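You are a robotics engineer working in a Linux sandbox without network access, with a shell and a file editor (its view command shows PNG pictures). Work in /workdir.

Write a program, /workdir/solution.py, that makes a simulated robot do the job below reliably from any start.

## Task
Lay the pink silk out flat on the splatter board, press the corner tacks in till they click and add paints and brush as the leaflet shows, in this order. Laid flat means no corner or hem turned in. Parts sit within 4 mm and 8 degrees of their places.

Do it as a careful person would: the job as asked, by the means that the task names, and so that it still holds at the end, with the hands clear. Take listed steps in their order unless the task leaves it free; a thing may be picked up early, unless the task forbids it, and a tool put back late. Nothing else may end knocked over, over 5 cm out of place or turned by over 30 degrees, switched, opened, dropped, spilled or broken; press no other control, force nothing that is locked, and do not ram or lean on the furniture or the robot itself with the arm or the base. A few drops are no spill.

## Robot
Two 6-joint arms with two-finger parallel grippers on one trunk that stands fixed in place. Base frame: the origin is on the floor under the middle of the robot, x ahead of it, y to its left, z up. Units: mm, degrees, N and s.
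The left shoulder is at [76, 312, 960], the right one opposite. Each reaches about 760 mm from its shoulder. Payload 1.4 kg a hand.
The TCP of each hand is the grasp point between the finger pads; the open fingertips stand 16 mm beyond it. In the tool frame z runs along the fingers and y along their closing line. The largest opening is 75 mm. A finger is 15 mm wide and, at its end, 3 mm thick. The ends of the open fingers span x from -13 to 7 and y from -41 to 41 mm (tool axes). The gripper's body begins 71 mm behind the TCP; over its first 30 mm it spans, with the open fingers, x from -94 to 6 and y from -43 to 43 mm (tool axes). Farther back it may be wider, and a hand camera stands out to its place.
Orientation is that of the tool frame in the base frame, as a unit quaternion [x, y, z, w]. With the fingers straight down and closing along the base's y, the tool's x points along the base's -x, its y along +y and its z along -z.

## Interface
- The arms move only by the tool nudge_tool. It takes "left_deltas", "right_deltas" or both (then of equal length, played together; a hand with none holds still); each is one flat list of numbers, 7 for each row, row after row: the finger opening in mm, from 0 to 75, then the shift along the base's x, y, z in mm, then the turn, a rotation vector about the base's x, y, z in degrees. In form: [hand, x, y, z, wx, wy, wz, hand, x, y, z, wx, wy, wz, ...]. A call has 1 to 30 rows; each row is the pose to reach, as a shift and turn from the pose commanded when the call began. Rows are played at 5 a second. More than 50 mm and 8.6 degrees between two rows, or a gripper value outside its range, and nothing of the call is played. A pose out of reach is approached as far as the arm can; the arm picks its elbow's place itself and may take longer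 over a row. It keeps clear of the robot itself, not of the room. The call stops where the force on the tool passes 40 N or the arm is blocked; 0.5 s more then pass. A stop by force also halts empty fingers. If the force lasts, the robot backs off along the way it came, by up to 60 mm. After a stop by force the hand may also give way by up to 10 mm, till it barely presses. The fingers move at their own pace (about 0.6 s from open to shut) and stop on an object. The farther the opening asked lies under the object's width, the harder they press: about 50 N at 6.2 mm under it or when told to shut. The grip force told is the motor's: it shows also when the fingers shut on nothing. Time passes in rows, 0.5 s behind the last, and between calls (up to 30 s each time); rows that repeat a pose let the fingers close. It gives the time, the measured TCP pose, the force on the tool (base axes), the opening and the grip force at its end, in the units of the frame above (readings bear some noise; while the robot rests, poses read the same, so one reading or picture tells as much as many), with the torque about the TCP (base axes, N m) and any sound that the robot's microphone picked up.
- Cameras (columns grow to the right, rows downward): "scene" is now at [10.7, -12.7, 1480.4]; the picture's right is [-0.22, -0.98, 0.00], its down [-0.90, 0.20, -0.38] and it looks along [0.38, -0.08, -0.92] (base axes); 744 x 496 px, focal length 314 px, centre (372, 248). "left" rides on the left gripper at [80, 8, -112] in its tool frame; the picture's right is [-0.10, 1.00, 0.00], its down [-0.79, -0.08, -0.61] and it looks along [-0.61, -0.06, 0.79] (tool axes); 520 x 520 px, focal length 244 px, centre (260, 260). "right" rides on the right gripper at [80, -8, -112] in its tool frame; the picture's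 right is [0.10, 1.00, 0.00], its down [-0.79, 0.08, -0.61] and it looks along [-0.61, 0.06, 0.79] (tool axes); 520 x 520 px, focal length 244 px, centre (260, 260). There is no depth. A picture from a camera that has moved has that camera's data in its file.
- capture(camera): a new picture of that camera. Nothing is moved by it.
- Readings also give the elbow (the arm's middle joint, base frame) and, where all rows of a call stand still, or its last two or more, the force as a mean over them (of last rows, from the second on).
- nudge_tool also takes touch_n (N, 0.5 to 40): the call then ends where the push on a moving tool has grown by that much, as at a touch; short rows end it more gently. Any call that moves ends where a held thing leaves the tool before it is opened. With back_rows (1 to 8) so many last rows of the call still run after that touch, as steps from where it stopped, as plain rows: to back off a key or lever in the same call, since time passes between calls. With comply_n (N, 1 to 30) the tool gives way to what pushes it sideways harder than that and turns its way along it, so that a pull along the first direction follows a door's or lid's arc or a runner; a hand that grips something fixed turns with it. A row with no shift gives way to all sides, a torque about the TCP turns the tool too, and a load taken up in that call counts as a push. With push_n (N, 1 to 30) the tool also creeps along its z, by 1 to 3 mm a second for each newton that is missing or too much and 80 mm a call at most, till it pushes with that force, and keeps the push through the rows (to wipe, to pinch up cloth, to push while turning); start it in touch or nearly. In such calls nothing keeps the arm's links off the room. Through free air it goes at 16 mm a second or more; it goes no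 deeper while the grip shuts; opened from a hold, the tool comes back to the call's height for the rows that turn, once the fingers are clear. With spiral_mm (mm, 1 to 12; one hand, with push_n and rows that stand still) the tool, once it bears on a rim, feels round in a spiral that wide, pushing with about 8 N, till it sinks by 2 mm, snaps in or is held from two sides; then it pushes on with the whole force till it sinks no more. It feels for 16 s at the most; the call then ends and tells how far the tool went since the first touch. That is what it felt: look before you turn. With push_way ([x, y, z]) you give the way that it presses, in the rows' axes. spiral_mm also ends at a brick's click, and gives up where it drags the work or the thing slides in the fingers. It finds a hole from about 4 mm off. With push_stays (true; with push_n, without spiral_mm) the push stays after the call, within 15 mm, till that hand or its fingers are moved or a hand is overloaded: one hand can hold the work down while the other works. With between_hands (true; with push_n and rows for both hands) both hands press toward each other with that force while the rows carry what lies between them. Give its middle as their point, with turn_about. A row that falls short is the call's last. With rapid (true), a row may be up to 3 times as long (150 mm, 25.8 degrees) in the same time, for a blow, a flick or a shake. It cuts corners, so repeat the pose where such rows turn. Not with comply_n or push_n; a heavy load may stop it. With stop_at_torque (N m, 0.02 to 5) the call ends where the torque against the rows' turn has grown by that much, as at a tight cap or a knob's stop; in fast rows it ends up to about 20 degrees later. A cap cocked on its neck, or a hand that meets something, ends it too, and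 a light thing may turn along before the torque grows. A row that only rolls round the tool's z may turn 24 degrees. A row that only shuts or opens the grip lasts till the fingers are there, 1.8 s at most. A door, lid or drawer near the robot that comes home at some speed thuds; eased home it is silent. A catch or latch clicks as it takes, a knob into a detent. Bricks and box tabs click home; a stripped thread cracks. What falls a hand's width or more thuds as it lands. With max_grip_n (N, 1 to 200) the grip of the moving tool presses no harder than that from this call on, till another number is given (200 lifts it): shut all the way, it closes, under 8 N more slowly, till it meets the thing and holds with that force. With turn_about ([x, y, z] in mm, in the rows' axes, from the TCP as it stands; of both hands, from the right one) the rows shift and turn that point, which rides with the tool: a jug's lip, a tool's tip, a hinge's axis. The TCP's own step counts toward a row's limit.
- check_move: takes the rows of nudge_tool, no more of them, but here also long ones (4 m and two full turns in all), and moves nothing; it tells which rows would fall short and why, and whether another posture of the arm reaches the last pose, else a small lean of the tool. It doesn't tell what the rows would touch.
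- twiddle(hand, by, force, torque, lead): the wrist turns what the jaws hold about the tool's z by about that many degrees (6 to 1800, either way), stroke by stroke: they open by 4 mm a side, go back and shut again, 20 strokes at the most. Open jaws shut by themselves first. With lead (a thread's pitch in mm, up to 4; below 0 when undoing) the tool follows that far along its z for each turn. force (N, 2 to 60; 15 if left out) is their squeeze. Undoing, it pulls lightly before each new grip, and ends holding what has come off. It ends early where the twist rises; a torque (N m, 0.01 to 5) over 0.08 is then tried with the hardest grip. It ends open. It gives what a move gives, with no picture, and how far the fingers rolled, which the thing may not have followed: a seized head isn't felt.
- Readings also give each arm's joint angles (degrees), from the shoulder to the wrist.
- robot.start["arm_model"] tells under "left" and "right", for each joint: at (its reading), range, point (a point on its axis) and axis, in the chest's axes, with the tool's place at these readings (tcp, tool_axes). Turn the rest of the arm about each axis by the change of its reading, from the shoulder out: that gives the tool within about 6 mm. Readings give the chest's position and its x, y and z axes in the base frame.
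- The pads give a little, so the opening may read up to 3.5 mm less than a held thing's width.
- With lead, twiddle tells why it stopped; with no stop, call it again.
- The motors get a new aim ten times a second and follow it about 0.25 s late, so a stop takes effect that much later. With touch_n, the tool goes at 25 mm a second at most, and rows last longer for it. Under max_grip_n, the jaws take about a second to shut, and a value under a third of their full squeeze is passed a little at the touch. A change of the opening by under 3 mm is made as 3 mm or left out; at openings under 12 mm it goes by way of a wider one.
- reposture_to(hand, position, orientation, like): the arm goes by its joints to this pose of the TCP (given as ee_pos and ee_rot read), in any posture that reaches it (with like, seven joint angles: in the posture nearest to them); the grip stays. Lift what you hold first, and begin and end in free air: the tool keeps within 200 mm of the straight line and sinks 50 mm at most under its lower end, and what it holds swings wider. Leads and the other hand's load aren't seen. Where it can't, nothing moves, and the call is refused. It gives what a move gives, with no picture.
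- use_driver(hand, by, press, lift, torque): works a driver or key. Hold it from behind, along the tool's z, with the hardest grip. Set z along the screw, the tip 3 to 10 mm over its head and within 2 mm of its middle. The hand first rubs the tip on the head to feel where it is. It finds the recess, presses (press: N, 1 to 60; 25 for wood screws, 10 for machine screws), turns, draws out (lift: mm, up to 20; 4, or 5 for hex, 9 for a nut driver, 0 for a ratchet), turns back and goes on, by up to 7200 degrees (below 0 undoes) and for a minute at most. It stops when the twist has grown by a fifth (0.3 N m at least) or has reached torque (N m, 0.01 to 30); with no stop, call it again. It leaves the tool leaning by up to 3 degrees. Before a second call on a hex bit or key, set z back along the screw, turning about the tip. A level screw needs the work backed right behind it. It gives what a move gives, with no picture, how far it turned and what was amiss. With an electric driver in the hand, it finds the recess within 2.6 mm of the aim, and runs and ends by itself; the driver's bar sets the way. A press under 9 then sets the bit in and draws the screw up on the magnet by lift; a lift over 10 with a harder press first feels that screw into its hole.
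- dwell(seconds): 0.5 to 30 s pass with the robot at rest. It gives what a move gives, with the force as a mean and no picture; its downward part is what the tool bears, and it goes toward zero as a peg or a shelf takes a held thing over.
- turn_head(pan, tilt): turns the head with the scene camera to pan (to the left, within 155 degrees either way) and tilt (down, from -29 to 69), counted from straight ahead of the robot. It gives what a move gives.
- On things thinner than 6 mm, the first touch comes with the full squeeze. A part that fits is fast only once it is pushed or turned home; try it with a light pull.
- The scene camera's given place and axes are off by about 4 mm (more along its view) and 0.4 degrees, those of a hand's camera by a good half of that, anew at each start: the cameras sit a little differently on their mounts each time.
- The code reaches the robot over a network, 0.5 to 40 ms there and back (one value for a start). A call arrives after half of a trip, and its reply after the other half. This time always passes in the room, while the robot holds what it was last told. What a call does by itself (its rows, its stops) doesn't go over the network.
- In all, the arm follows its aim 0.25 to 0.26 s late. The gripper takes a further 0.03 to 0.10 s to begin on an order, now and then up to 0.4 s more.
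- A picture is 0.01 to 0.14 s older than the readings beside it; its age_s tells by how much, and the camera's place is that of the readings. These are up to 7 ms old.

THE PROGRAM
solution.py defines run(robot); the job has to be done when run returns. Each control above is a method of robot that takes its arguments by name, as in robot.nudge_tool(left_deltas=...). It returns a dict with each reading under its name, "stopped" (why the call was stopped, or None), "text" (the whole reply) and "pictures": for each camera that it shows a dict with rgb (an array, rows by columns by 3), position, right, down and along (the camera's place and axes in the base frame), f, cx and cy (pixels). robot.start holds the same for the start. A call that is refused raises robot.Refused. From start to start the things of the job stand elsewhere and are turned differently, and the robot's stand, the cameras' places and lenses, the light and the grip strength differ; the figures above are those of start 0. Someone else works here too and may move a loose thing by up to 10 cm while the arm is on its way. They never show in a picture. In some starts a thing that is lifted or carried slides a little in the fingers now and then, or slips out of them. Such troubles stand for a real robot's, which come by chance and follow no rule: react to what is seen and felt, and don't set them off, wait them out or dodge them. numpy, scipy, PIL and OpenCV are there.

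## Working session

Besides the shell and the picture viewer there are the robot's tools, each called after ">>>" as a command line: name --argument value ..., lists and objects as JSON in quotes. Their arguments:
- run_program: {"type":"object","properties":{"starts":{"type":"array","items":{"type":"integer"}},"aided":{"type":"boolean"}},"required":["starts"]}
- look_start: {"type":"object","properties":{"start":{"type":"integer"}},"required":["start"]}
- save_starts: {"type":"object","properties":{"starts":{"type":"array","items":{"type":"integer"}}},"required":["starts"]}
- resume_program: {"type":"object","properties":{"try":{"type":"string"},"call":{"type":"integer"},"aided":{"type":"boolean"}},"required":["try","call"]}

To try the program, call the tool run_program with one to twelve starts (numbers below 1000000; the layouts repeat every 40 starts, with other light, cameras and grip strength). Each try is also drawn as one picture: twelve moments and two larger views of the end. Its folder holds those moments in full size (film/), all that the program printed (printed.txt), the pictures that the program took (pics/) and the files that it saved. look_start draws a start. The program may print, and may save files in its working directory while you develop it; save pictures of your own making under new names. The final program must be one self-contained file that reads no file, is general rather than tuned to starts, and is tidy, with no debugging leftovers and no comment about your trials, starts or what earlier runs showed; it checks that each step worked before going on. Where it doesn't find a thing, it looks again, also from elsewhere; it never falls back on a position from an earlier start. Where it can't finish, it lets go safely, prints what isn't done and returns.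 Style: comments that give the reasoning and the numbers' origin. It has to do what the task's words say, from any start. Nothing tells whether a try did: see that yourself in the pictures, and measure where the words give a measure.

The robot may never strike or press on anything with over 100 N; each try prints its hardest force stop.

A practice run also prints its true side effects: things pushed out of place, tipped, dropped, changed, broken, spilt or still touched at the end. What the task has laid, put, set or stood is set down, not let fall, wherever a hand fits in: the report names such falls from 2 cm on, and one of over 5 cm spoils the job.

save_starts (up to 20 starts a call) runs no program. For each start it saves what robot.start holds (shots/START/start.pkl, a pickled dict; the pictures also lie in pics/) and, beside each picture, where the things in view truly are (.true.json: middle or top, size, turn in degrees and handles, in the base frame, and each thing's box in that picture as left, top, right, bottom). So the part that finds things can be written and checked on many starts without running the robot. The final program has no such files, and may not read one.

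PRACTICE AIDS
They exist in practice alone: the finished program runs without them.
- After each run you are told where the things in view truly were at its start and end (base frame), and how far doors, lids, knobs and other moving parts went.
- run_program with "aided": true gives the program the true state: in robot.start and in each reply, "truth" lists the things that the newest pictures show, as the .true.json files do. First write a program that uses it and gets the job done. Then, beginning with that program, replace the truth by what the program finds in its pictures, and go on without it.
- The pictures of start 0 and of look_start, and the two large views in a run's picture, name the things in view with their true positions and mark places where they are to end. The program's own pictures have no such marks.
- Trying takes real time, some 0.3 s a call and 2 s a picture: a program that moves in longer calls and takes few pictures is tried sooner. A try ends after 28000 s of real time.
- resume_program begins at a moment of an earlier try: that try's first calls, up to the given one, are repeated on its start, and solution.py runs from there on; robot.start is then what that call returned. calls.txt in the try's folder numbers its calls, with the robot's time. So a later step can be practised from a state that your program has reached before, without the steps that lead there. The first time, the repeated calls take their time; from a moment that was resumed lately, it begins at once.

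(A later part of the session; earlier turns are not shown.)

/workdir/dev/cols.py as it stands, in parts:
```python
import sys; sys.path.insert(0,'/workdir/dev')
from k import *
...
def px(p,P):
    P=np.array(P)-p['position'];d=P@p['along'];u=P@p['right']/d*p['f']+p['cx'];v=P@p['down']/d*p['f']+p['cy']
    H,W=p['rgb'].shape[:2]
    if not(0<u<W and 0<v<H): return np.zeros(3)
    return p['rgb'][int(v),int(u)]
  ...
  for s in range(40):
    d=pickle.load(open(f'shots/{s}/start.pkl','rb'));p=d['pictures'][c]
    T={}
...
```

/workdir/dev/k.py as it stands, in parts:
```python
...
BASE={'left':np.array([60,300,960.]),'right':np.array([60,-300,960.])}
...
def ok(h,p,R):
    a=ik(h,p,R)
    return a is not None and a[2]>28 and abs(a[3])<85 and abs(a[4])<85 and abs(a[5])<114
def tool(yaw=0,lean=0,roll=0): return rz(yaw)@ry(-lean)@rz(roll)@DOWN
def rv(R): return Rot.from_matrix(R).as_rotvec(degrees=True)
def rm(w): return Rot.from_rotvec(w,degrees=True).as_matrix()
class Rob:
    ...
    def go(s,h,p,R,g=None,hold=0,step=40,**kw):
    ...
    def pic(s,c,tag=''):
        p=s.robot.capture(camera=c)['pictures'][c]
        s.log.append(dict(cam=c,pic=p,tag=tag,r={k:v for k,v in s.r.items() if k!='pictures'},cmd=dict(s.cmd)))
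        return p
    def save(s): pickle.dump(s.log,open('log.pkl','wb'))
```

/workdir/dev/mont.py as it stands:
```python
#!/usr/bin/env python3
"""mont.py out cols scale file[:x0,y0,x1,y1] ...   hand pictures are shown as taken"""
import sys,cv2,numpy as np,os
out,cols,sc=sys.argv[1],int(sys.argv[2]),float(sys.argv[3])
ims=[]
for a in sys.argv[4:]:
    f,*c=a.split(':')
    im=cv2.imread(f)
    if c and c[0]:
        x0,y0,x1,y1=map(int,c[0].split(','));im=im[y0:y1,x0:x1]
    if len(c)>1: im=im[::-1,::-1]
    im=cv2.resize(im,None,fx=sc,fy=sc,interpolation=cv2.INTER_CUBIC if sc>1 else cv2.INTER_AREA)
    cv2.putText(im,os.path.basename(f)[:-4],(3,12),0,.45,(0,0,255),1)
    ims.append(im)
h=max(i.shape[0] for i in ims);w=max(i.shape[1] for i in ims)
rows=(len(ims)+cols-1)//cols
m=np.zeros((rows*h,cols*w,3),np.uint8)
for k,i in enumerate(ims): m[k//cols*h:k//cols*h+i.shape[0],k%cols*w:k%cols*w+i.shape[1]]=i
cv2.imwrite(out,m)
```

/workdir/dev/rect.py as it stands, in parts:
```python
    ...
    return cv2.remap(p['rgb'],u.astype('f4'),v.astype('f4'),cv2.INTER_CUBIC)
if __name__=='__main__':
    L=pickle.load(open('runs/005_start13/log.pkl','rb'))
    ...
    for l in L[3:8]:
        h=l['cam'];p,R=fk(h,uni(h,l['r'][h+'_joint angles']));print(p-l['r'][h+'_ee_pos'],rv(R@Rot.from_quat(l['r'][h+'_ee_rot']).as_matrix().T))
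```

View /workdir/v/a.png

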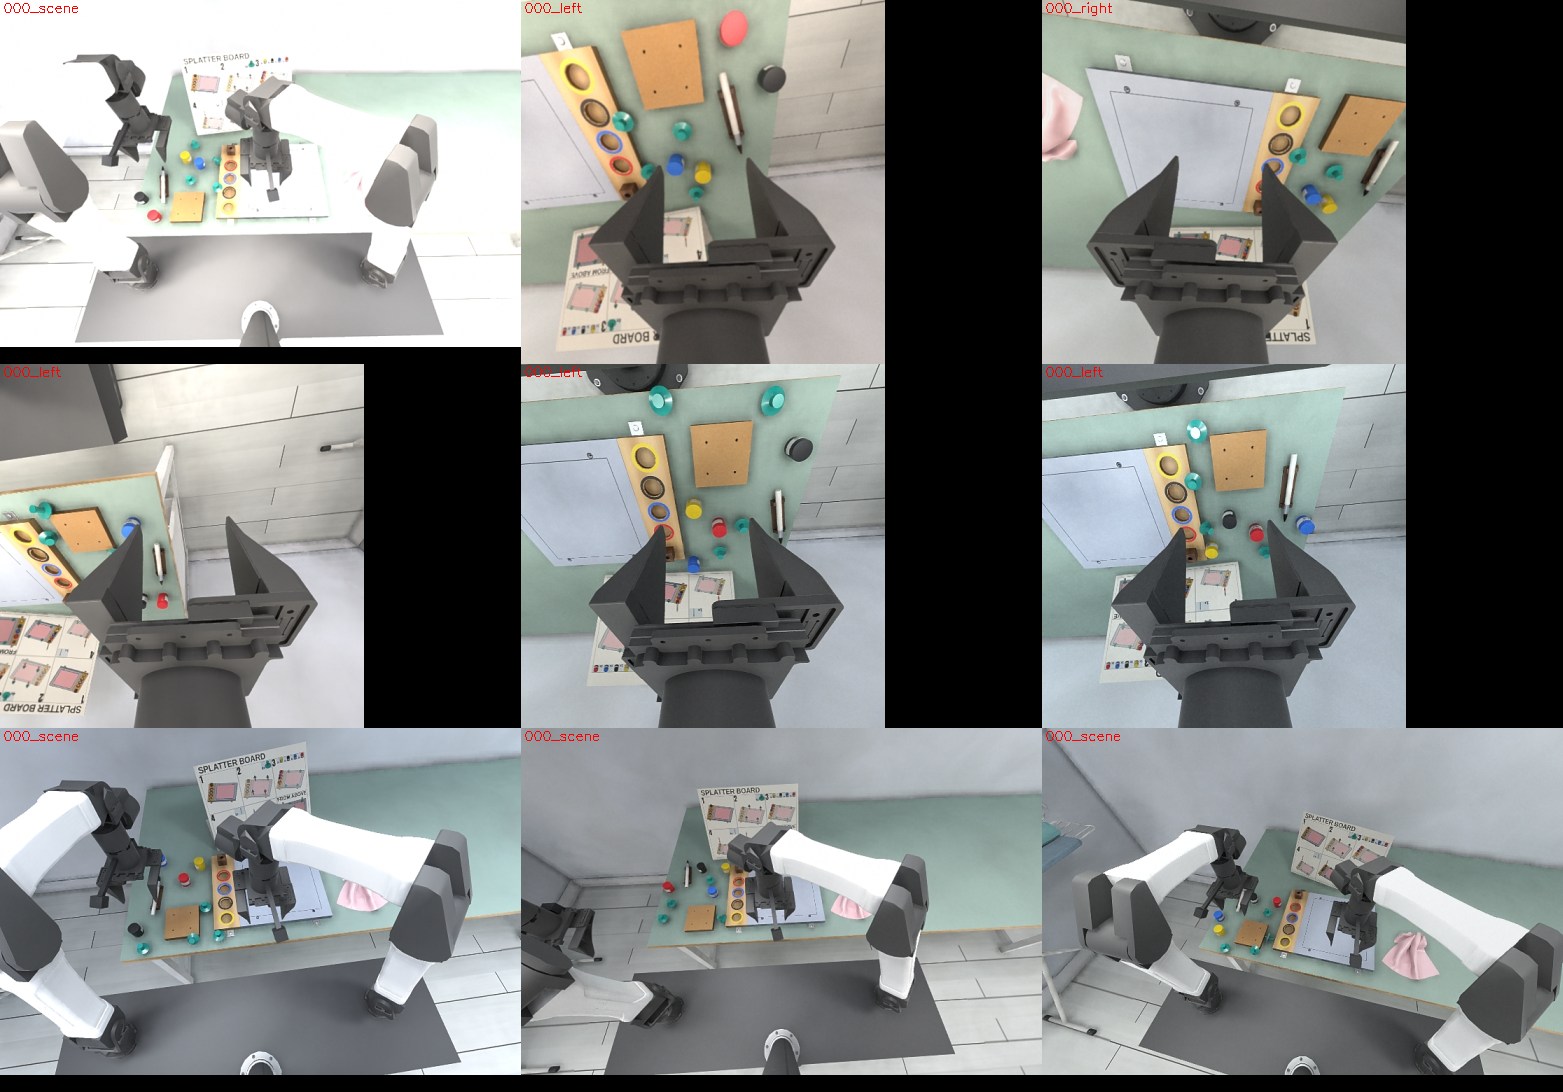

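```bash
cd /workdir; cat > dev/trk.py <<'E'
import sys; sys.path.insert(0,'/workdir/dev')
from k import *
import cv2
from scipy.optimize import least_squares
class View:
    def __init__(s,p):
        s.rgb=p['rgb'];s.p=np.array(p['position'],float);s.f=p['f'];s.c=np.array([p['cx'],p['cy']])-.5
        s.R=Rot.from_matrix(np.array([p['right'],p['down'],p['along']]).T).as_matrix()
        s.free=np.ones(s.rgb.shape[:2],'f4')
    def proj(s,P,x=None):
        p,R=(s.p,s.R) if x is None else (s.p+x[:3],rm(x[3:6])@s.R)
        Q=(P-p)@R
        return Q[...,:2]/np.maximum(Q[...,2:],1)*s.f+s.c
    def shift(s,x): s.p=s.p+x[:3];s.R=rm(x[3:6])@s.R
def samp(im,uv):
    sh=uv.shape[:-1];u=uv.reshape(-1,sh[-1],2).astype('f4')
    return cv2.remap(im,u[...,0],u[...,1],cv2.INTER_LINEAR).reshape(sh+im.shape[2:])
G=dict(half=154,strip=239,line=124.5,hx=130,hy=95,hr=5,wy=196.5,w0=-118,dw=57.7,wr=25.5)
COL=dict(table=[150,175,160],board=[186,195,213],wood=[217,182,135],yellow=[235,205,50],black=[60,60,62],blue=[70,110,215],red=[215,60,60])
def edges(G):
    E=[]
    def line(a,b,n,w,ridge,g,step=6):
        a,b=np.array(a,float),np.array(b,float)
        for t in np.linspace(0,1,40 if g else 12)[1:-1]: E.append([*(a+(b-a)*t),0,*n,0,*w,ridge])
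    def circ(c,r,w,n):
        for t in np.arange(n)*2*np.pi/n: E.append([c[0]+r*np.cos(t),c[1]+r*np.sin(t),0,np.cos(t),np.sin(t),0,*w,0])
    h,s,l=G['half'],G['strip'],G['line'];grey=[.58]*3
    for k in(-1,1):
        line([k*l,-l],[k*l,l],[1,0],grey,1,1);line([-l,k*l],[l,k*l],[0,1],grey,1,1)
        line([k*h,-h],[k*h,h],[k,0],[-.45,0,-.9],0,1);line([k*h,h],[k*h,s],[k,0],[-1,0,0],0,0)
        for j in(-1,1): circ([k*G['hx'],j*G['hy']],G['hr'],grey,12)
    line([-h,-h],[h,-h],[0,-1],[-.45,0,-.9],0,1);line([-h,h],[h,h],[0,1],[.4,0,-.9],0,1);line([-h,s],[h,s],[0,1],[-1,0,0],0,1)
    for i,c in enumerate(['yellow','black','blue','red']):
        w=np.array(COL['wood'])-COL[c];circ([G['w0']+i*G['dw'],G['wy']],G['wr'],w/np.linalg.norm(w),24)
    return np.array(E)
def patches():
    X,Y=np.meshgrid(np.arange(-174,175,8.),np.arange(-174,262,8.));P=np.stack([X.ravel(),Y.ravel(),0*X.ravel()],1)
    C=np.tile(COL['table'],(len(P),1));on=(abs(P[:,0])<154)&(P[:,1]>-154)&(P[:,1]<239)
    C[on]=COL['board'];C[on&(P[:,1]>154)]=COL['wood']
    keep=~((abs(P[:,0])<132)&(abs(P[:,1])<132))
    P,C=[P[keep]],[C[keep]];t=np.arange(20)*np.pi/10
    for i,c in enumerate(['yellow','black','blue','red']):
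        ce=np.array([-118+57.7*i,196.5,0]);k=abs(np.linalg.norm(P[0]-ce,axis=1)-22)>5;P[0],C[0]=P[0][k],C[0][k]
        P.append(ce+23*np.stack([np.cos(t),np.sin(t),0*t],1));C.append(np.tile(COL[c],(20,1)))
    return np.vstack(P),np.vstack(C).astype('f4')
OPP=np.array([[1,0,-1],[-1.5,3,-1.5],[.15,.15,.15]],'f4').T
def coarse(v,B):
    P,C=patches();P=P+B;im=cv2.GaussianBlur(v.rgb.astype('f4'),(0,0),2)@OPP;C=C@OPP
    for step,n in((2,4),(.7,3)):
        g=np.arange(-n,n+1)*step;W=np.stack(np.meshgrid(g,g,g),-1).reshape(-1,3)
        Q=np.einsum('pi,wij->wpj',P-v.p,rm(W)@v.R);uv=Q[...,:2]/np.maximum(Q[...,2:],1)*v.f+v.c
        I=samp(im,uv);m=(samp(v.free,uv)>.99)[...,None];n=m.sum(1,keepdims=True)+1e-6
        I=(I-(I*m).sum(1,keepdims=True)/n)*m;T=(C-(C*m).sum(1,keepdims=True)/n)*m
        sc=(I*T).sum((1,2))/np.sqrt((I*I).sum((1,2))*(T*T).sum((1,2))+1)
        v.shift(np.r_[0,0,0,W[sc.argmax()]])
    return sc.max()
def match(v,E,B,rng,im):
    P=E[:,:3]+B;uv=v.proj(P);t=v.proj(P+np.cross(E[:,3:6],[0,0,1])*.1)-uv;n=t[:,::-1]*[1,-1];n/=np.linalg.norm(n,axis=1,keepdims=True)+1e-9
    sc=((v.proj(P+E[:,3:6]*.1)-uv)*n).sum(1)*10;n*=np.sign(sc)[:,None]
    s=np.arange(-rng-2,rng+2.01,.5);pts=uv[:,None]+s[None,:,None]*n[:,None]
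    I=(samp(im,pts)*E[:,None,6:9]).sum(-1);vis=samp(v.free,pts).min(1)>.99
    r=np.where(E[:,9:10]>0,np.minimum(I[:,8:],I[:,:-8])*.3+(I[:,8:]+I[:,:-8])*.35-I[:,4:-4],I[:,6:-2]-I[:,2:-6]);s=s[4:-4]
    k=np.clip((r*(1-.4*(s/rng)**2)).argmax(1),1,len(s)-2);i=np.arange(len(k));a,b,c=r[i,k-1],r[i,k],r[i,k+1]
    off=s[k]+.5*np.clip(.5*(a-c)/np.minimum(a-2*b+c,-1e-6),-1,1)
    vis&=abs(sc)>.2
    return uv+off[:,None]*n,n,vis&(b>8),vis
def refine(v,B,E):
    im=cv2.GaussianBlur(v.rgb.astype('f4'),(0,0),.7);x=np.zeros(6);p0,R0=v.p,v.R
    for rng in(10,6,3,2):
        q,n,g,vis=match(v,E,B,rng,im);v.p,v.R=p0,R0
        f=lambda x:np.r_[((v.proj(E[g,:3]+B,x)-q[g])*n[g]).sum(1),x[:3]/100,x[3:]/30]
        o=least_squares(f,x,loss='cauchy',f_scale=rng/6);x=o.x;v.shift(x)
    inl=g.copy();inl[g]=abs(o.fun[:-6])<1
    return dict(q=q,n=n,g=inl,vis=vis.sum(),rms=np.sqrt(np.mean(o.fun[:-6][abs(o.fun[:-6])<1]**2)))
if __name__=='__main__':
    out=[];E=edges(G)
    for s,B in[(2,[400,10,760]),(13,[450,-90,760]),(35,[350,-40,760])]:
        L=pickle.load(open(f'runs/005_start{s}/log.pkl','rb'));B=np.array(B,float)
        fr={h:cv2.erode((np.percentile([l['pic']['rgb'].max(2) for l in L if l['cam']==h and not l['tag']],60,axis=0)>115).astype('f4'),np.ones((7,7))) for h in BASE}
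        for l in L:
            if l['tag']: continue
            v=View(l['pic']);h=l['cam'];p0,R0=v.p,v.R
            if h in fr: v.free=fr[h]
            c=coarse(v,B) if h in fr else 0;m=refine(v,B,E)
            out.append(dict(s=s,B=B,h=h,p0=p0,R0=R0,p=v.p,R=v.R,r=l['r'],cmd=l['cmd'],f=v.f,c=v.c,**m))
            if s==13: print(s,h,f"{c:.2f} {m['g'].sum()}/{m['vis']} {m['rms']:.2f}",v.p-p0,rv(v.R@R0.T),rv(R0.T@v.R))
    pickle.dump(out,open('dev/cal.pkl','wb'))
E
time python3 dev/trk.py
```

```text
13 scene 0.00 473/506 0.27 [-2.25  1.43  0.19] [ 0.   -0.   -0.04] [0.   0.02 0.04]
13 scene 0.00 478/506 0.24 [-2.79 -0.99 -0.91] [ 0.06  0.02 -0.03] [ 0.   -0.03  0.06]
13 scene 0.00 492/506 0.23 [-1.61  3.11  1.29] [-0.03 -0.04 -0.05] [0.05 0.03 0.04]
13 right 0.83 225/333 0.41 [-6.56 -4.27  0.91] [ 6.89 -2.09 -0.06] [-1.02  3.21  6.36]
13 right 0.86 331/350 0.32 [-8.79  6.69 -3.88] [ 2.88 -3.4  -0.05] [-2.21  2.91  2.55]
13 right 0.80 376/396 0.27 [-10.37   6.17  -9.08] [ 2.64 -3.84  0.03] [-4.14 -1.64 -1.36]
13 right 0.74 416/439 0.28 [-7.9   4.73 -3.8 ] [ 1.56 -4.69  0.02] [-3.85 -2.07 -2.3 ]
13 right 0.75 364/382 0.30 [-8.49  3.03 -5.43] [ 1.88 -4.35 -0.25] [-3.34 -2.5  -2.27]
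13 right 0.83 294/304 0.30 [-8.55  8.12 -7.93] [ 2.8  -3.77 -0.14] [-4.59  1.   -0.18]
13 right 0.75 375/397 0.28 [-8.72  2.49  6.66] [ 1.24 -4.83  0.  ] [ 1.15 -2.72 -4.02]
13 right 0.75 382/400 0.31 [-9.37  3.26 -0.7 ] [ 2.01 -4.45 -0.12] [-1.95 -3.35 -2.97]
13 right 0.78 328/343 0.30 [-7.46  4.99 -5.65] [ 2.05 -4.4  -0.15] [-4.58  0.82 -1.4 ]
13 right 0.85 309/316 0.28 [-10.01   8.75  -8.22] [ 3.32 -3.07 -0.22] [-4.35 -1.22 -0.26]
13 right 0.84 314/321 0.31 [-9.03  4.03 -8.36] [ 1.87 -4.29 -0.18] [-4.49 -1.23 -0.53]
13 right 0.82 399/420 0.35 [-7.68  4.59 -6.7 ] [ 2.33 -4.07 -0.2 ] [-3.65  2.14  2.02]
13 right 0.79 300/312 0.35 [-9.67  5.16 -2.94] [ 1.92 -4.18  0.  ] [-2.39 -2.36 -3.13]
13 right 0.90 223/241 0.29 [-6.82  3.05 -0.33] [ 2.45 -3.82 -0.14] [-1.12  3.05  3.17]
13 right 0.85 255/278 0.36 [-7.61  6.86 -6.33] [ 2.94 -3.05 -0.04] [-4.1   0.33  1.04]
13 right 0.89 209/219 0.27 [-8.53  5.97  2.53] [ 2.46 -3.67  0.28] [-1.32  2.99  2.98]
13 right 0.80 438/457 0.27 [-9.2  11.14 -1.93] [ 3.55 -2.6  -0.01] [-2.7   1.85  2.94]
13 right 0.83 288/311 0.34 [-11.18   6.48  -9.65] [ 3.07 -3.32 -0.04] [-4.25 -1.53 -0.34]
13 right 0.89 284/299 0.28 [-7.77  3.99  6.18] [ 2.56 -3.62  0.01] [0.18 2.76 3.46]
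13 right 0.75 306/315 0.28 [-9.86  2.81  1.15] [ 1.7  -4.36  0.07] [-0.42 -3.14 -3.45]
13 left 0.88 388/401 0.31 [ 4.57 -0.13 -0.58] [-0.89  0.57 -1.55] [-1.11 -1.27  0.83]
13 left 0.87 370/390 0.33 [4.88 3.92 0.32] [-0.3   0.55 -1.54] [ 0.58 -1.31  0.84]
13 left 0.80 393/408 0.22 [2.41 1.47 1.22] [-0.27  0.02 -2.08] [-0.15 -1.9   0.87]
13 left 0.87 282/291 0.25 [ 4.82  0.32 -1.13] [-0.2   0.77 -1.73] [-0.49 -1.73  0.61]
13 left 0.93 293/317 0.28 [ 3.39 -0.91  0.01] [-0.52  0.26 -1.89] [-0.93 -1.39  1.06]
13 left 0.86 260/274 0.26 [ 5.27  0.72 -1.49] [-0.63  0.52 -1.65] [-0.76 -1.52  0.72]
13 left 0.92 196/211 0.34 [-3.85  3.56  0.52] [ 0.19 -0.01 -2.05] [ 0.58 -1.47  1.32]
13 left 0.94 236/251 0.26 [ 4.26 -0.09 -1.42] [-0.58  0.55 -1.65] [-1.04 -1.2   0.92]
13 left 0.84 248/258 0.29 [4.58 5.   0.16] [ 0.19  0.53 -1.65] [ 0.64 -1.3   0.97]
13 left 0.93 282/300 0.36 [ 2.6  -2.56 -2.29] [-0.79  1.05 -1.83] [-1.46 -1.09  1.32]
13 left 0.88 239/252 0.24 [ 4.65  2.55 -0.23] [-0.09  0.15 -1.93] [-0.47 -1.69  0.81]
13 left 0.80 231/250 0.27 [ 3.74  1.19 -0.17] [-0.21 -0.08 -2.05] [-0.48 -1.74  0.99]
13 left 0.86 436/449 0.29 [3.73 2.36 0.26] [-0.9  -0.46 -1.69] [-0.63 -1.67  0.82]
13 left 0.85 311/328 0.28 [ 3.67 -0.08  0.01] [-0.58  0.44 -1.85] [-1.21 -1.31  0.88]
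13 left 0.89 401/422 0.31 [4.5  2.64 0.67] [-0.46  0.43 -1.69] [-0.18 -1.66  0.67]
13 left 0.89 333/348 0.27 [3.09 3.88 0.15] [-0.   -0.17 -2.1 ] [ 0.11 -1.84  1.02]
13 left 0.88 250/256 0.25 [ 3.93  2.11 -0.84] [ 0.27  0.82 -1.89] [ 0.03 -1.95  0.71]
13 left 0.93 284/295 0.27 [ 4.35  1.85 -1.46] [-0.34  0.5  -1.97] [-0.1  -1.87  0.86]
13 left 0.84 347/366 0.29 [3.39 0.86 1.1 ] [-0.39 -0.33 -1.95] [-0.56 -1.68  0.96]
13 left 0.92 301/312 0.28 [5.05 3.54 0.26] [-0.51  0.27 -1.77] [-0.38 -1.69  0.68]
real	0m30.980s
user	0m30.509s
sys	0m1.842s
```

```bash
cd /workdir; cat > dev/ba.py <<'E'
from trk import *
D=[d for d in pickle.load(open('dev/cal.pkl','rb')) if d['g'].sum()>.8*d['vis']]
keys=list(G)
def res(d,E,p,R,k1=0):
    Q=(E[d['g'],:3]+d['B']-p)@R;u=Q[:,:2]/Q[:,2:];u=u*(1+k1*(u*u).sum(1,keepdims=True))
    return ((u*d['f']+d['c']-d['q'][d['g']])*d['n'][d['g']]).sum(1)
# geometry, poses marginalised
g=np.array([G[k] for k in keys]+[0.])
H=np.zeros((len(g),)*2);b=np.zeros(len(g));E0=edges(G);Es=[edges({**G,k:G[k]+.01}) for k in keys]
def posejac(d,E):
    r=res(d,E,d['p'],d['R']);I=np.eye(6)*.01
    return r,np.array([(res(d,E,d['p']+x[:3],rm(x[3:])@d['R'])-r)/.01 for x in I]).T
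for d in D:
    if d['h']=='scene':continue
    r,J=posejac(d,E0);K=np.array([(res(d,E,d['p'],d['R'])-r)/.01 for E in Es]+[(res(d,E0,d['p'],d['R'],1e-4)-r)/1e-1]).T
    K-=J@np.linalg.lstsq(J,K,rcond=None)[0];H+=K.T@K;b-=K.T@r
i=keys.index('hx');H[i,i]+=1e9
x=np.linalg.solve(H,b);G2=dict(zip(keys+['k1e3'],(g+x).round(2).tolist()));print(G2)
E=edges(G2)
for d in D:
    r,J=posejac(d,E);x=-np.linalg.lstsq(J,r,rcond=None)[0];d['p']=d['p']+x[:3];d['R']=rm(x[3:])@d['R'];d['H']=J.T@J
pickle.dump(D,open('dev/cal2.pkl','wb'))
E
python3 dev/ba.py; cat > dev/fit.py <<'E'
from trk import *
D=pickle.load(open('dev/cal2.pkl','rb'))
def lever(h,a):
    p2=a[1];p3=p2+a[2]-90;p4=p3+a[3]-90
    e=(ry(p2)@[0,0,264])[0];w=(ry(p3)@[245,0,60])[0];t=(ry(p4)@(np.array([0,0,-74])+rx(a[4])@[0,0,-60]))[0]
    return np.array([0,(e*1.3+w+t*.5)/500,(w+t*.5)/250,t/100,np.sin(np.radians(a[4])),0])
def model(d,x):
    h=d['h'];pr=np.array(d['r'][h+'_ee_pos']);Rr=Rot.from_quat(d['r'][h+'_ee_rot']).as_matrix();a=ik(h,pr,Rr)
    cp=Rr.T@(d['p0']-pr);cR=Rr.T@d['R0'];dq=ik(h,*d['cmd'][h])-a
    p,R=fk(h,a+x[:6]+x[15:21]*lever(h,a)+x[21:27]*np.sign(d['mv'])+x[27:33]*(a-[0,45,80,45,0,0])/50);p=p+x[6:9]
    return p+R@(cp+x[9:12]),R@rm(x[12:15])@cR,p-pr
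for s in(2,13,35):
  for h in BASE:
    S=[d for d in D if d['s']==s and d['h']==h]
    L=[l for l in pickle.load(open(f'runs/005_start{s}/log.pkl','rb')) if not l['tag']]
    for d in S:
        i=[l['r']['t'] for l in L].index(d['r']['t']);p0,R0=L[i-1]['cmd'][h];p,R=d['cmd'][h]
        d['mv']=ik(h,p,R)-ik(h,p+(p0-p)*.15,rm(rv(R0@R.T)*.15)@R)
    for name,sg in[('off',[3]*6+[1e-3]*3+[2]*3+[.3]*3+[1e-3]*18),('sag',[3]*6+[1e-3]*3+[2]*3+[.3]*3+[1]*6+[1e-3]*12),('base',[3]*6+[5]*3+[2]*3+[.3]*3+[1]*6+[1e-3]*12),('lash',[3]*6+[5]*3+[2]*3+[.3]*3+[1]*12+[1e-3]*6),('gain',[3]*6+[5]*3+[2]*3+[.3]*3+[1]*18)]:
        def f(x):
            o=[]
            for d in S:
                p,R,_=model(d,x);w=rv(R@d['R'].T);o.append(np.r_[p-d['p']+np.cross(np.radians(w),d['R'][:,2]*170),w*3])
            return np.r_[np.ravel(o)/.4,x/sg]
        o=least_squares(f,np.zeros(33));r=o.fun[:-33].reshape(-1,6)*.4/[1,1,1,3,3,3]
        print(s,h,name,np.sqrt((r*r).mean(0)))
        if name=='lash': x=o.x;print('    off',x[:6],'base',x[6:9],'cam',x[9:15],'\n    sag',x[15:21],'lash',x[21:27],'tcp',np.mean([model(d,x)[2] for d in S],0))
E
python3 dev/fit.py
```

```text
{'half': 153.64, 'strip': 238.29, 'line': 124.12, 'hx': 130.0, 'hy': 94.38, 'hr': 5.28, 'wy': 196.67, 'w0': -118.03, 'dw': 57.61, 'wr': 25.57, 'k1e3': 0.1}
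2 left off [2.03 3.74 1.84 0.34 0.3  0.15]
2 left sag [1.56 3.58 1.37 0.43 0.26 0.16]
2 left base [0.63 0.91 1.19 0.2  0.21 0.16]
2 left lash [0.47 0.75 1.13 0.21 0.17 0.12]
    off [-0.09 -1.09  0.16  3.13  0.03 -1.02] base [18.14 -0.84 -2.37] cam [-0.35  3.3  -3.21  0.2   0.   -0.17] 
    sag [-0.    1.09  1.19  0.28  0.01  0.  ] lash [-0.14 -0.08 -0.03 -0.01 -0.06 -0.05] tcp [ 2.14 11.01 -7.58]
2 left gain [0.47 0.54 1.05 0.21 0.15 0.13]
2 right off [1.01 1.25 0.71 0.1  0.11 0.1 ]
2 right sag [0.89 1.21 0.55 0.1  0.07 0.1 ]
2 right base [0.73 0.91 0.56 0.1  0.08 0.1 ]
2 right lash [0.41 0.5  0.5  0.08 0.07 0.08]
    off [-0.13 -0.4  -1.65  1.87 -0.33 -2.51] base [ 3.26 -0.04 -5.17] cam [-3.77  0.97  1.84 -0.04  0.2  -0.01] 
    sag [ 0.    0.5   1.35  0.31 -0.43 -0.  ] lash [-0.13 -0.08 -0.07 -0.01 -0.05 -0.06] tcp [-0.86 -5.76 -5.41]
2 right gain [0.3  0.35 0.5  0.07 0.07 0.09]
13 left off [0.94 1.12 0.83 0.11 0.12 0.15]
13 left sag [0.93 1.1  0.72 0.09 0.1  0.14]
13 left base [0.76 0.9  0.7  0.1  0.11 0.15]
13 left lash [0.4  0.54 0.64 0.09 0.08 0.07]
    off [ 0.34 -1.32 -0.26  0.32 -1.   -1.96] base [ 2.33 -1.73 -5.39] cam [-1.54 -0.92 -3.78  0.04 -0.31  0.05] 
    sag [ 0.    1.16  0.48  0.2  -0.69  0.  ] lash [-0.14 -0.06 -0.08 -0.07 -0.02 -0.02] tcp [ 1.55  0.23 -4.74]
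13 left gain [0.34 0.33 0.56 0.09 0.06 0.07]
13 right off [2.81 3.3  2.94 0.46 0.65 0.18]
13 right sag [1.83 2.97 1.29 0.45 0.55 0.19]
13 right base [0.62 1.15 0.76 0.08 0.13 0.11]
13 right lash [0.51 0.67 0.71 0.08 0.11 0.1 ]
    off [-0.47 -0.5  -1.41 -4.15  0.13  0.41] base [-19.87   1.04  -3.66] cam [-0.6   0.81 -0.05  0.1   0.02 -0.04] 
    sag [-0.    0.45  0.98  0.32 -0.06 -0.  ] lash [-0.12 -0.05 -0.09 -0.02 -0.06 -0.02] tcp [-2.48  8.41  2.05]
13 right gain [0.41 0.46 0.73 0.08 0.09 0.11]
35 left off [1.49 1.47 0.75 0.19 0.11 0.13]
35 left sag [1.41 1.44 0.66 0.18 0.14 0.13]
35 left base [0.67 0.63 0.71 0.17 0.14 0.15]
35 left lash [0.26 0.52 0.61 0.14 0.1  0.06]
    off [ 0.06 -0.88  0.79 -0.07  0.5  -1.58] base [ 2.21 -4.85 -1.48] cam [ 0.73 -0.73  0.65  0.17  0.04  0.06] 
    sag [-0.    0.6  -0.13  0.63 -0.31 -0.  ] lash [-0.15 -0.03 -0.09 -0.01 -0.05 -0.03] tcp [ 1.94 -0.8  -1.97]
35 left gain [0.23 0.28 0.59 0.14 0.09 0.08]
35 right off [2.01 3.5  3.17 0.4  0.61 0.22]
35 right sag [1.4  2.97 1.58 0.49 0.45 0.2 ]
35 right base [0.77 0.96 0.96 0.15 0.14 0.14]
35 right lash [0.4  0.56 0.83 0.12 0.11 0.1 ]
    off [ 0.09 -0.69 -1.33 -4.04 -0.73 -1.35] base [-20.86  -1.78  -1.47] cam [ 4.32  0.75 -2.07  0.08  0.03 -0.03] 
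    sag [-0.    0.91  0.85  0.39 -0.18 -0.  ] lash [-0.16 -0.11 -0.08 -0.06 -0.04 -0.14] tcp [-7.19 10.52  3.32]
35 right gain [0.34 0.36 0.85 0.12 0.1  0.08]
```

```bash
cd /workdir; cat > dev/fit.py <<'E'
from trk import *
D=pickle.load(open('dev/cal2.pkl','rb'))
def lever(h,a):
    p2=a[1];p3=p2+a[2]-90;p4=p3+a[3]-90
    e=(ry(p2)@[0,0,264])[0];w=(ry(p3)@[245,0,60])[0];t=(ry(p4)@(np.array([0,0,-74])+rx(a[4])@[0,0,-60]))[0]
    return np.array([0,(e*1.3+w+t*.5)/500,(w+t*.5)/250,t/100,np.sin(np.radians(a[4])),0])
def tcp(h,a,mv,x):
    b=a+x[:6]+x[15:21]*lever(h,a)+x[21:27]*np.sign(mv)+x[27:33]*(a-[0,45,80,45,0,0])/50+x[39:45]*np.sin(np.radians(a*2))+x[45:51]*np.cos(np.radians(2*a))
    p,R=fk(h,b);p=p+rz(b[0])@(ry(b[1])@[0,0,x[35]]+ry(b[1]+b[2]-90)@[x[36],0,0]+[x[37],0,0]+ry(b[1]+b[2]+b[3]-180)@[0,0,x[38]])
    T=rm([x[33],x[34],0]);return T@(p-BASE[h])+BASE[h]+x[6:9],T@R
def model(d,x):
    p,R=tcp(d['h'],d['a'],d['mv'],x)
    return p+R@(d['cp']+x[9:12]),R@rm(x[12:15])@d['cR']
e=1e-3
for s in(2,13,35):
  for h in BASE:
    S=[d for d in D if d['s']==s and d['h']==h]
    L=[l for l in pickle.load(open(f'runs/005_start{s}/log.pkl','rb')) if not l['tag']]
    for d in S:
        i=[l['r']['t'] for l in L].index(d['r']['t']);p0,R0=L[i-1]['cmd'][h];p,R=d['cmd'][h]
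        d['mv']=ik(h,p,R)-ik(h,p+(p0-p)*.15,rm(rv(R0@R.T)*.15)@R)
        pr=np.array(d['r'][h+'_ee_pos']);Rr=Rot.from_quat(d['r'][h+'_ee_rot']).as_matrix();d['a']=ik(h,pr,Rr)
        d['cp']=Rr.T@(d['p0']-pr);d['cR']=Rr.T@d['R0']
    b=[3]*6+[15,15,15]+[2]*3+[.3]*3+[1]*12
    for name,sg in[('lash',b+[e]*24),('tilt',b+[e]*6+[1]*2+[e]*16),('link',b+[e]*8+[5]*4+[e]*12),('sin',b+[1]*6+[e]*6+[1]*12)]:
        def f(x):
            o=[]
            for d in S:
                p,R=model(d,x);w=rv(R@d['R'].T);o.append(np.r_[p-d['p']+np.cross(np.radians(w),d['R'][:,2]*170),w*3])
            return np.r_[np.ravel(o)/.4,x/sg]
        o=least_squares(f,np.zeros(51));x=o.x;r=o.fun[:-51].reshape(-1,6)*.4/[1,1,1,3,3,3]
        print(s,h,name,np.sqrt((r*r).mean(0)),x[33:39] if name in('tilt','link') else '')
        if name=='lash':
            a=uni(h,pickle.load(open(f'shots/{s}/start.pkl','rb'))[h+'_joint angles'])
            print('    off',x[:6],'base',x[6:9],'cam',x[9:12],'given',np.mean([d['cp'] for d in S],0),'start',tcp(h,a,0,x)[0]-fk(h,a)[0])
E
python3 dev/fit.py
```

```text
2 left lash [0.47 0.74 1.13 0.21 0.17 0.12] 
    off [-0.1  -1.14  0.19  3.15  0.03 -1.01] base [18.29 -0.84 -2.55] cam [-0.37  3.3  -3.3 ] given [  79.06    8.51 -111.97] start [ 0.95 -7.96 -3.22]
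2 left tilt [0.25 0.31 0.18 0.05 0.05 0.04] [ 0.23 -1.4  -0.   -0.   -0.   -0.  ]
2 left link [0.49 0.5  1.06 0.21 0.15 0.12] [ 0.   -0.   -2.47 -4.07  0.08  2.13]
2 left sin [0.42 0.54 1.02 0.2  0.15 0.13] 
2 right lash [0.4  0.5  0.5  0.08 0.07 0.08] 
    off [-0.13 -0.44 -1.62  1.91 -0.33 -2.52] base [ 3.32  0.01 -5.54] cam [-3.78  0.98  1.7 ] given [  78.65   -8.67 -112.35] start [ 0.78 -4.65 -3.78]
2 right tilt [0.43 0.39 0.29 0.05 0.06 0.07] [ 0.14 -0.6  -0.   -0.   -0.    0.  ]
2 right link [0.31 0.32 0.49 0.07 0.07 0.06] [-0.   -0.   -2.23 -0.55 -1.97  0.14]
2 right sin [0.29 0.33 0.49 0.07 0.07 0.09] 
13 left lash [0.39 0.54 0.64 0.09 0.08 0.07] 
    off [ 0.34 -1.37 -0.24  0.36 -1.   -1.96] base [ 2.41 -1.78 -5.83] cam [-1.58 -0.93 -4.  ] given [  79.86    7.49 -112.23] start [ 1.46 -3.25 -4.04]
13 left tilt [0.38 0.36 0.27 0.07 0.05 0.04] [-0.05 -0.9  -0.   -0.   -0.   -0.  ]
13 left link [0.3  0.34 0.54 0.09 0.05 0.07] [ 0.   -0.   -2.02 -3.52  2.13  0.98]
13 left sin [0.29 0.32 0.52 0.08 0.06 0.07] 
13 right lash [0.51 0.67 0.71 0.08 0.11 0.1 ] 
    off [-0.48 -0.46 -1.44 -4.15  0.13  0.42] base [-20.02   1.07  -3.7 ] cam [-0.61  0.8  -0.08] given [  79.66   -7.03 -112.63] start [-4.21 12.51 -2.84]
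13 right tilt [0.54 0.47 0.37 0.05 0.08 0.06] [-0.3 -0.6 -0.  -0.  -0.   0. ]
13 right link [0.41 0.42 0.7  0.09 0.08 0.09] [-0.   -0.   -2.35 -0.7  -1.35  3.23]
13 right sin [0.38 0.44 0.66 0.08 0.09 0.1 ] 
35 left lash [0.26 0.52 0.61 0.14 0.1  0.06] 
    off [ 0.06 -0.89  0.8  -0.06  0.5  -1.58] base [ 2.23 -4.87 -1.56] cam [ 0.73 -0.73  0.61] given [  80.08    8.07 -112.2 ] start [-0.6  -2.23 -1.84]
35 left tilt [0.28 0.35 0.19 0.07 0.06 0.03] [-0.18 -0.78 -0.   -0.   -0.   -0.  ]
35 left link [0.26 0.24 0.6  0.14 0.08 0.06] [ 0.   -0.   -1.53 -2.11 -0.79  1.02]
35 left sin [0.22 0.27 0.58 0.12 0.09 0.08] 
35 right lash [0.4  0.56 0.83 0.12 0.11 0.1 ] 
    off [ 0.07 -0.64 -1.39 -4.03 -0.73 -1.33] base [-21.05  -1.82  -1.5 ] cam [ 4.31  0.74 -2.08] given [  78.77   -7.09 -112.32] start [-7.93 12.9  -1.98]
35 right tilt [0.41 0.43 0.32 0.05 0.07 0.06] [-0.12 -0.83 -0.   -0.    0.    0.  ]
35 right link [0.37 0.26 0.77 0.13 0.09 0.1 ] [-0.   -0.   -2.74  2.21  0.1   4.17]
35 right sin [0.36 0.35 0.81 0.12 0.09 0.09] 
```

```bash
cd /workdir
cat > solution.py <<'E'
import sys; sys.path.insert(0,'/workdir/dev')
from k import *
def run(robot):
    sys.stdout=open('out.txt','w',buffering=1)
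    r=Rob(robot)
    T=robot.start['truth']
    B=np.array([t for t in T if t['name']=='pink silk'][0]['centre'])+[37,301,3]
    park={'right':([230,-520,1000],tool(-30)),'left':([200,520,1000],tool(30))}
    r.pic('scene')
    for h in park: r.go(h,*park[h])
    r.pic('scene')
    for pan,tilt in [(-5,58),(15,50)]:
        r.r=robot.turn_head(pan=pan,tilt=tilt); r.pic('scene')
    # right gripper seen from the left camera
    r.go('right',[350,-30,880],tool(0,0),g=0,hold=2)
    r.go('left',[350,70,900],tool(-90,60)); r.pic('left','side')
    r.go('left',[350,30,910],tool(-90,60)); r.pic('left','side')
    r.go('left',[350,110,900],tool(-90,60));
    r.go('right',[350,-30,880],tool(0,0),g=75,hold=2); r.pic('left','side')
    r.go('right',[350,-60,880],tool(45,0)); r.pic('left','side')
    r.go('right',[350,-90,880],tool(90,0)); r.pic('left','side')
    r.go('right',[350,-90,880],tool(90,0),g=0,hold=2); r.pic('left','side')
    r.go('right',*park['right'],g=75)
    r.go('left',[330,150,950],tool(-30,0)); r.pic('left')
    for t in T:
        if t['name'] in('silk tack','white splatter brush','yellow paint pot'):
            c=np.array(t['centre']);az=np.degrees(np.arctan2(*(c-BASE['left'])[1::-1]))
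            for yaw,lean,dz in[(-50,10,60),(-30,45,65),(30,30,65)]:
                p=c+[0,0,dz];R=tool(az+yaw,lean)
                if ok('left',p,R): r.go('left',p,R);r.pic('left',t)
    c=B+[118,197,30];az=np.degrees(np.arctan2(*(c-BASE['left'])[1::-1]))
    for yaw,lean,d in[(0,25,[0,0,50]),(-30,40,[-30,0,50]),(-20,5,[-80,0,30]),(-20,5,[-180,0,10]),(-30,10,[-220,-130,5])]:
        p=c+d;R=tool(az+yaw,lean)
        if ok('left',p,R): r.go('left',p,R);r.pic('left','holder')
    r.save()
E
```

```text
(no output)
```

>>> run_program --starts '[27,22]' --aided true

```text
start 27: the program ran to its end; ended at 83 s after 71 calls; force stops 0; side effects: none; picture: runs/006_start27/film.png
truly, at the start (base frame, mm): pink silk middle [363.0, -391.0, 757.0], its own corners [[389.0, -329.0, 740.0], [402.0, -458.0, 740.0], [293.0, -490.0, 740.0], [297.0, -278.0, 742.0]], 43% lying open; splatter board top [400.0, -90.0, 760.0], turned -90.0 degrees; red paint pot middle [254.0, 362.0, 760.0], turned -151.0 degrees; blue paint pot middle [466.0, 231.0, 760.0], turned 90.0 degrees; black paint pot middle [323.0, 424.0, 760.0], turned -172.0 degrees; yellow paint pot middle [495.0, 289.0, 760.0], turned 63.0 degrees; white splatter brush middle [384.0, 362.0, 754.0], turned -78.0 degrees; silk tack middle [482.0, 164.0, 757.0], turned -12.0 degrees; silk tack middle [395.0, 260.0, 759.0], turned -90.0 degrees; silk tack middle [360.0, 153.0, 766.0], turned -142.0 degrees; silk tack middle [562.0, 264.0, 759.0], turned -66.0 degrees; brush rest middle [378.0, 361.0, 747.0], turned -78.0 degrees; tack block middle [290.0, 255.0, 749.0], turned -90.0 degrees
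truly, at the end (base frame, mm): pink silk middle [363.0, -391.0, 757.0], its own corners [[389.0, -329.0, 740.0], [402.0, -458.0, 740.0], [293.0, -490.0, 740.0], [297.0, -278.0, 742.0]], 43% lying open; splatter board top [400.0, -90.0, 760.0], turned -90.0 degrees; black paint pot middle [323.0, 424.0, 760.0], turned -172.0 degrees; silk tack middle [360.0, 153.0, 766.0], turned -142.0 degrees; tack block middle [290.0, 255.0, 749.0], turned -90.0 degrees; splatter board leaflet middle [746.0, 68.0, 873.0], turned -82.0 degrees

start 22: the program ran to its end; ended at 76 s after 71 calls; force stops 0; side effects: none; picture: runs/006_start22/film.png
truly, at the start (base frame, mm): pink silk middle [413.0, -341.0, 757.0], its own corners [[439.0, -279.0, 740.0], [452.0, -408.0, 740.0], [343.0, -440.0, 740.0], [347.0, -228.0, 742.0]], 43% lying open; splatter board top [450.0, -40.0, 760.0], turned -90.0 degrees; red paint pot middle [512.0, 247.0, 760.0], turned 67.0 degrees; blue paint pot middle [382.0, 474.0, 760.0], turned 56.0 degrees; black paint pot middle [510.0, 361.0, 760.0], turned 5.0 degrees; yellow paint pot middle [318.0, 438.0, 760.0], turned 169.0 degrees; white splatter brush middle [506.0, 423.0, 754.0], turned -80.0 degrees; silk tack middle [254.0, 385.0, 759.0], turned 93.0 degrees; silk tack middle [269.0, 267.0, 756.0], turned -21.0 degrees; silk tack middle [335.0, 228.0, 755.0], turned -15.0 degrees; silk tack middle [451.0, 274.0, 759.0], turned 94.0 degrees; tack block middle [340.0, 305.0, 749.0], turned -90.0 degrees; brush rest middle [500.0, 422.0, 747.0], turned -80.0 degrees
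truly, at the end (base frame, mm): pink silk middle [413.0, -341.0, 757.0], its own corners [[439.0, -279.0, 740.0], [452.0, -408.0, 740.0], [343.0, -440.0, 740.0], [347.0, -228.0, 742.0]], 43% lying open; splatter board top [450.0, -40.0, 760.0], turned -90.0 degrees; silk tack middle [269.0, 267.0, 756.0], turned -21.0 degrees; silk tack middle [335.0, 228.0, 755.0], turned -15.0 degrees; tack block middle [340.0, 305.0, 749.0], turned -90.0 degrees; splatter board leaflet middle [776.0, 16.0, 873.0], turned -104.0 degrees
```

```bash
cd /workdir; cat runs/006_*/out.txt | cut -c1-200; P=runs/006_start22/pics; ls $P/*left.png | wc -l; dev/mont.py v/a.png 3 1.5 $(ls $P/*left.png | sed -n '2,7p' | sed 's/$/:90,30,430,330:r/');  dev/mont.py v/b.png 4 0.4 $(ls runs/006_start27/pics/*scene.png | tail -4);  dev/mont.py v/c.png 6 0.9 $(ls $P/*left.png | sed -n '9,40p' | sed 's/$/:120,40,400,320:r/')
```

```text
SHORT None ["left hand out of reach, approached as far as the arm can: row 1 (row 1: the arm would meet the robot's body; short by 0.0 mm and 4.0 degrees)"]
SHORT None ["left hand out of reach, approached as far as the arm can: row 5 (row 5: the arm would meet the robot's body; short by 1.0 mm and 5.0 degrees)"]
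SHORT None ["left hand out of reach, approached as far as the arm can: row 5 (row 5: the arm would meet the robot's body; short by 1.0 mm and 6.0 degrees)"]
SHORT None ["left hand out of reach, approached as far as the arm can: row 1 (row 1: the arm would meet the robot's body; short by 1.0 mm and 6.0 degrees)"]
31
```

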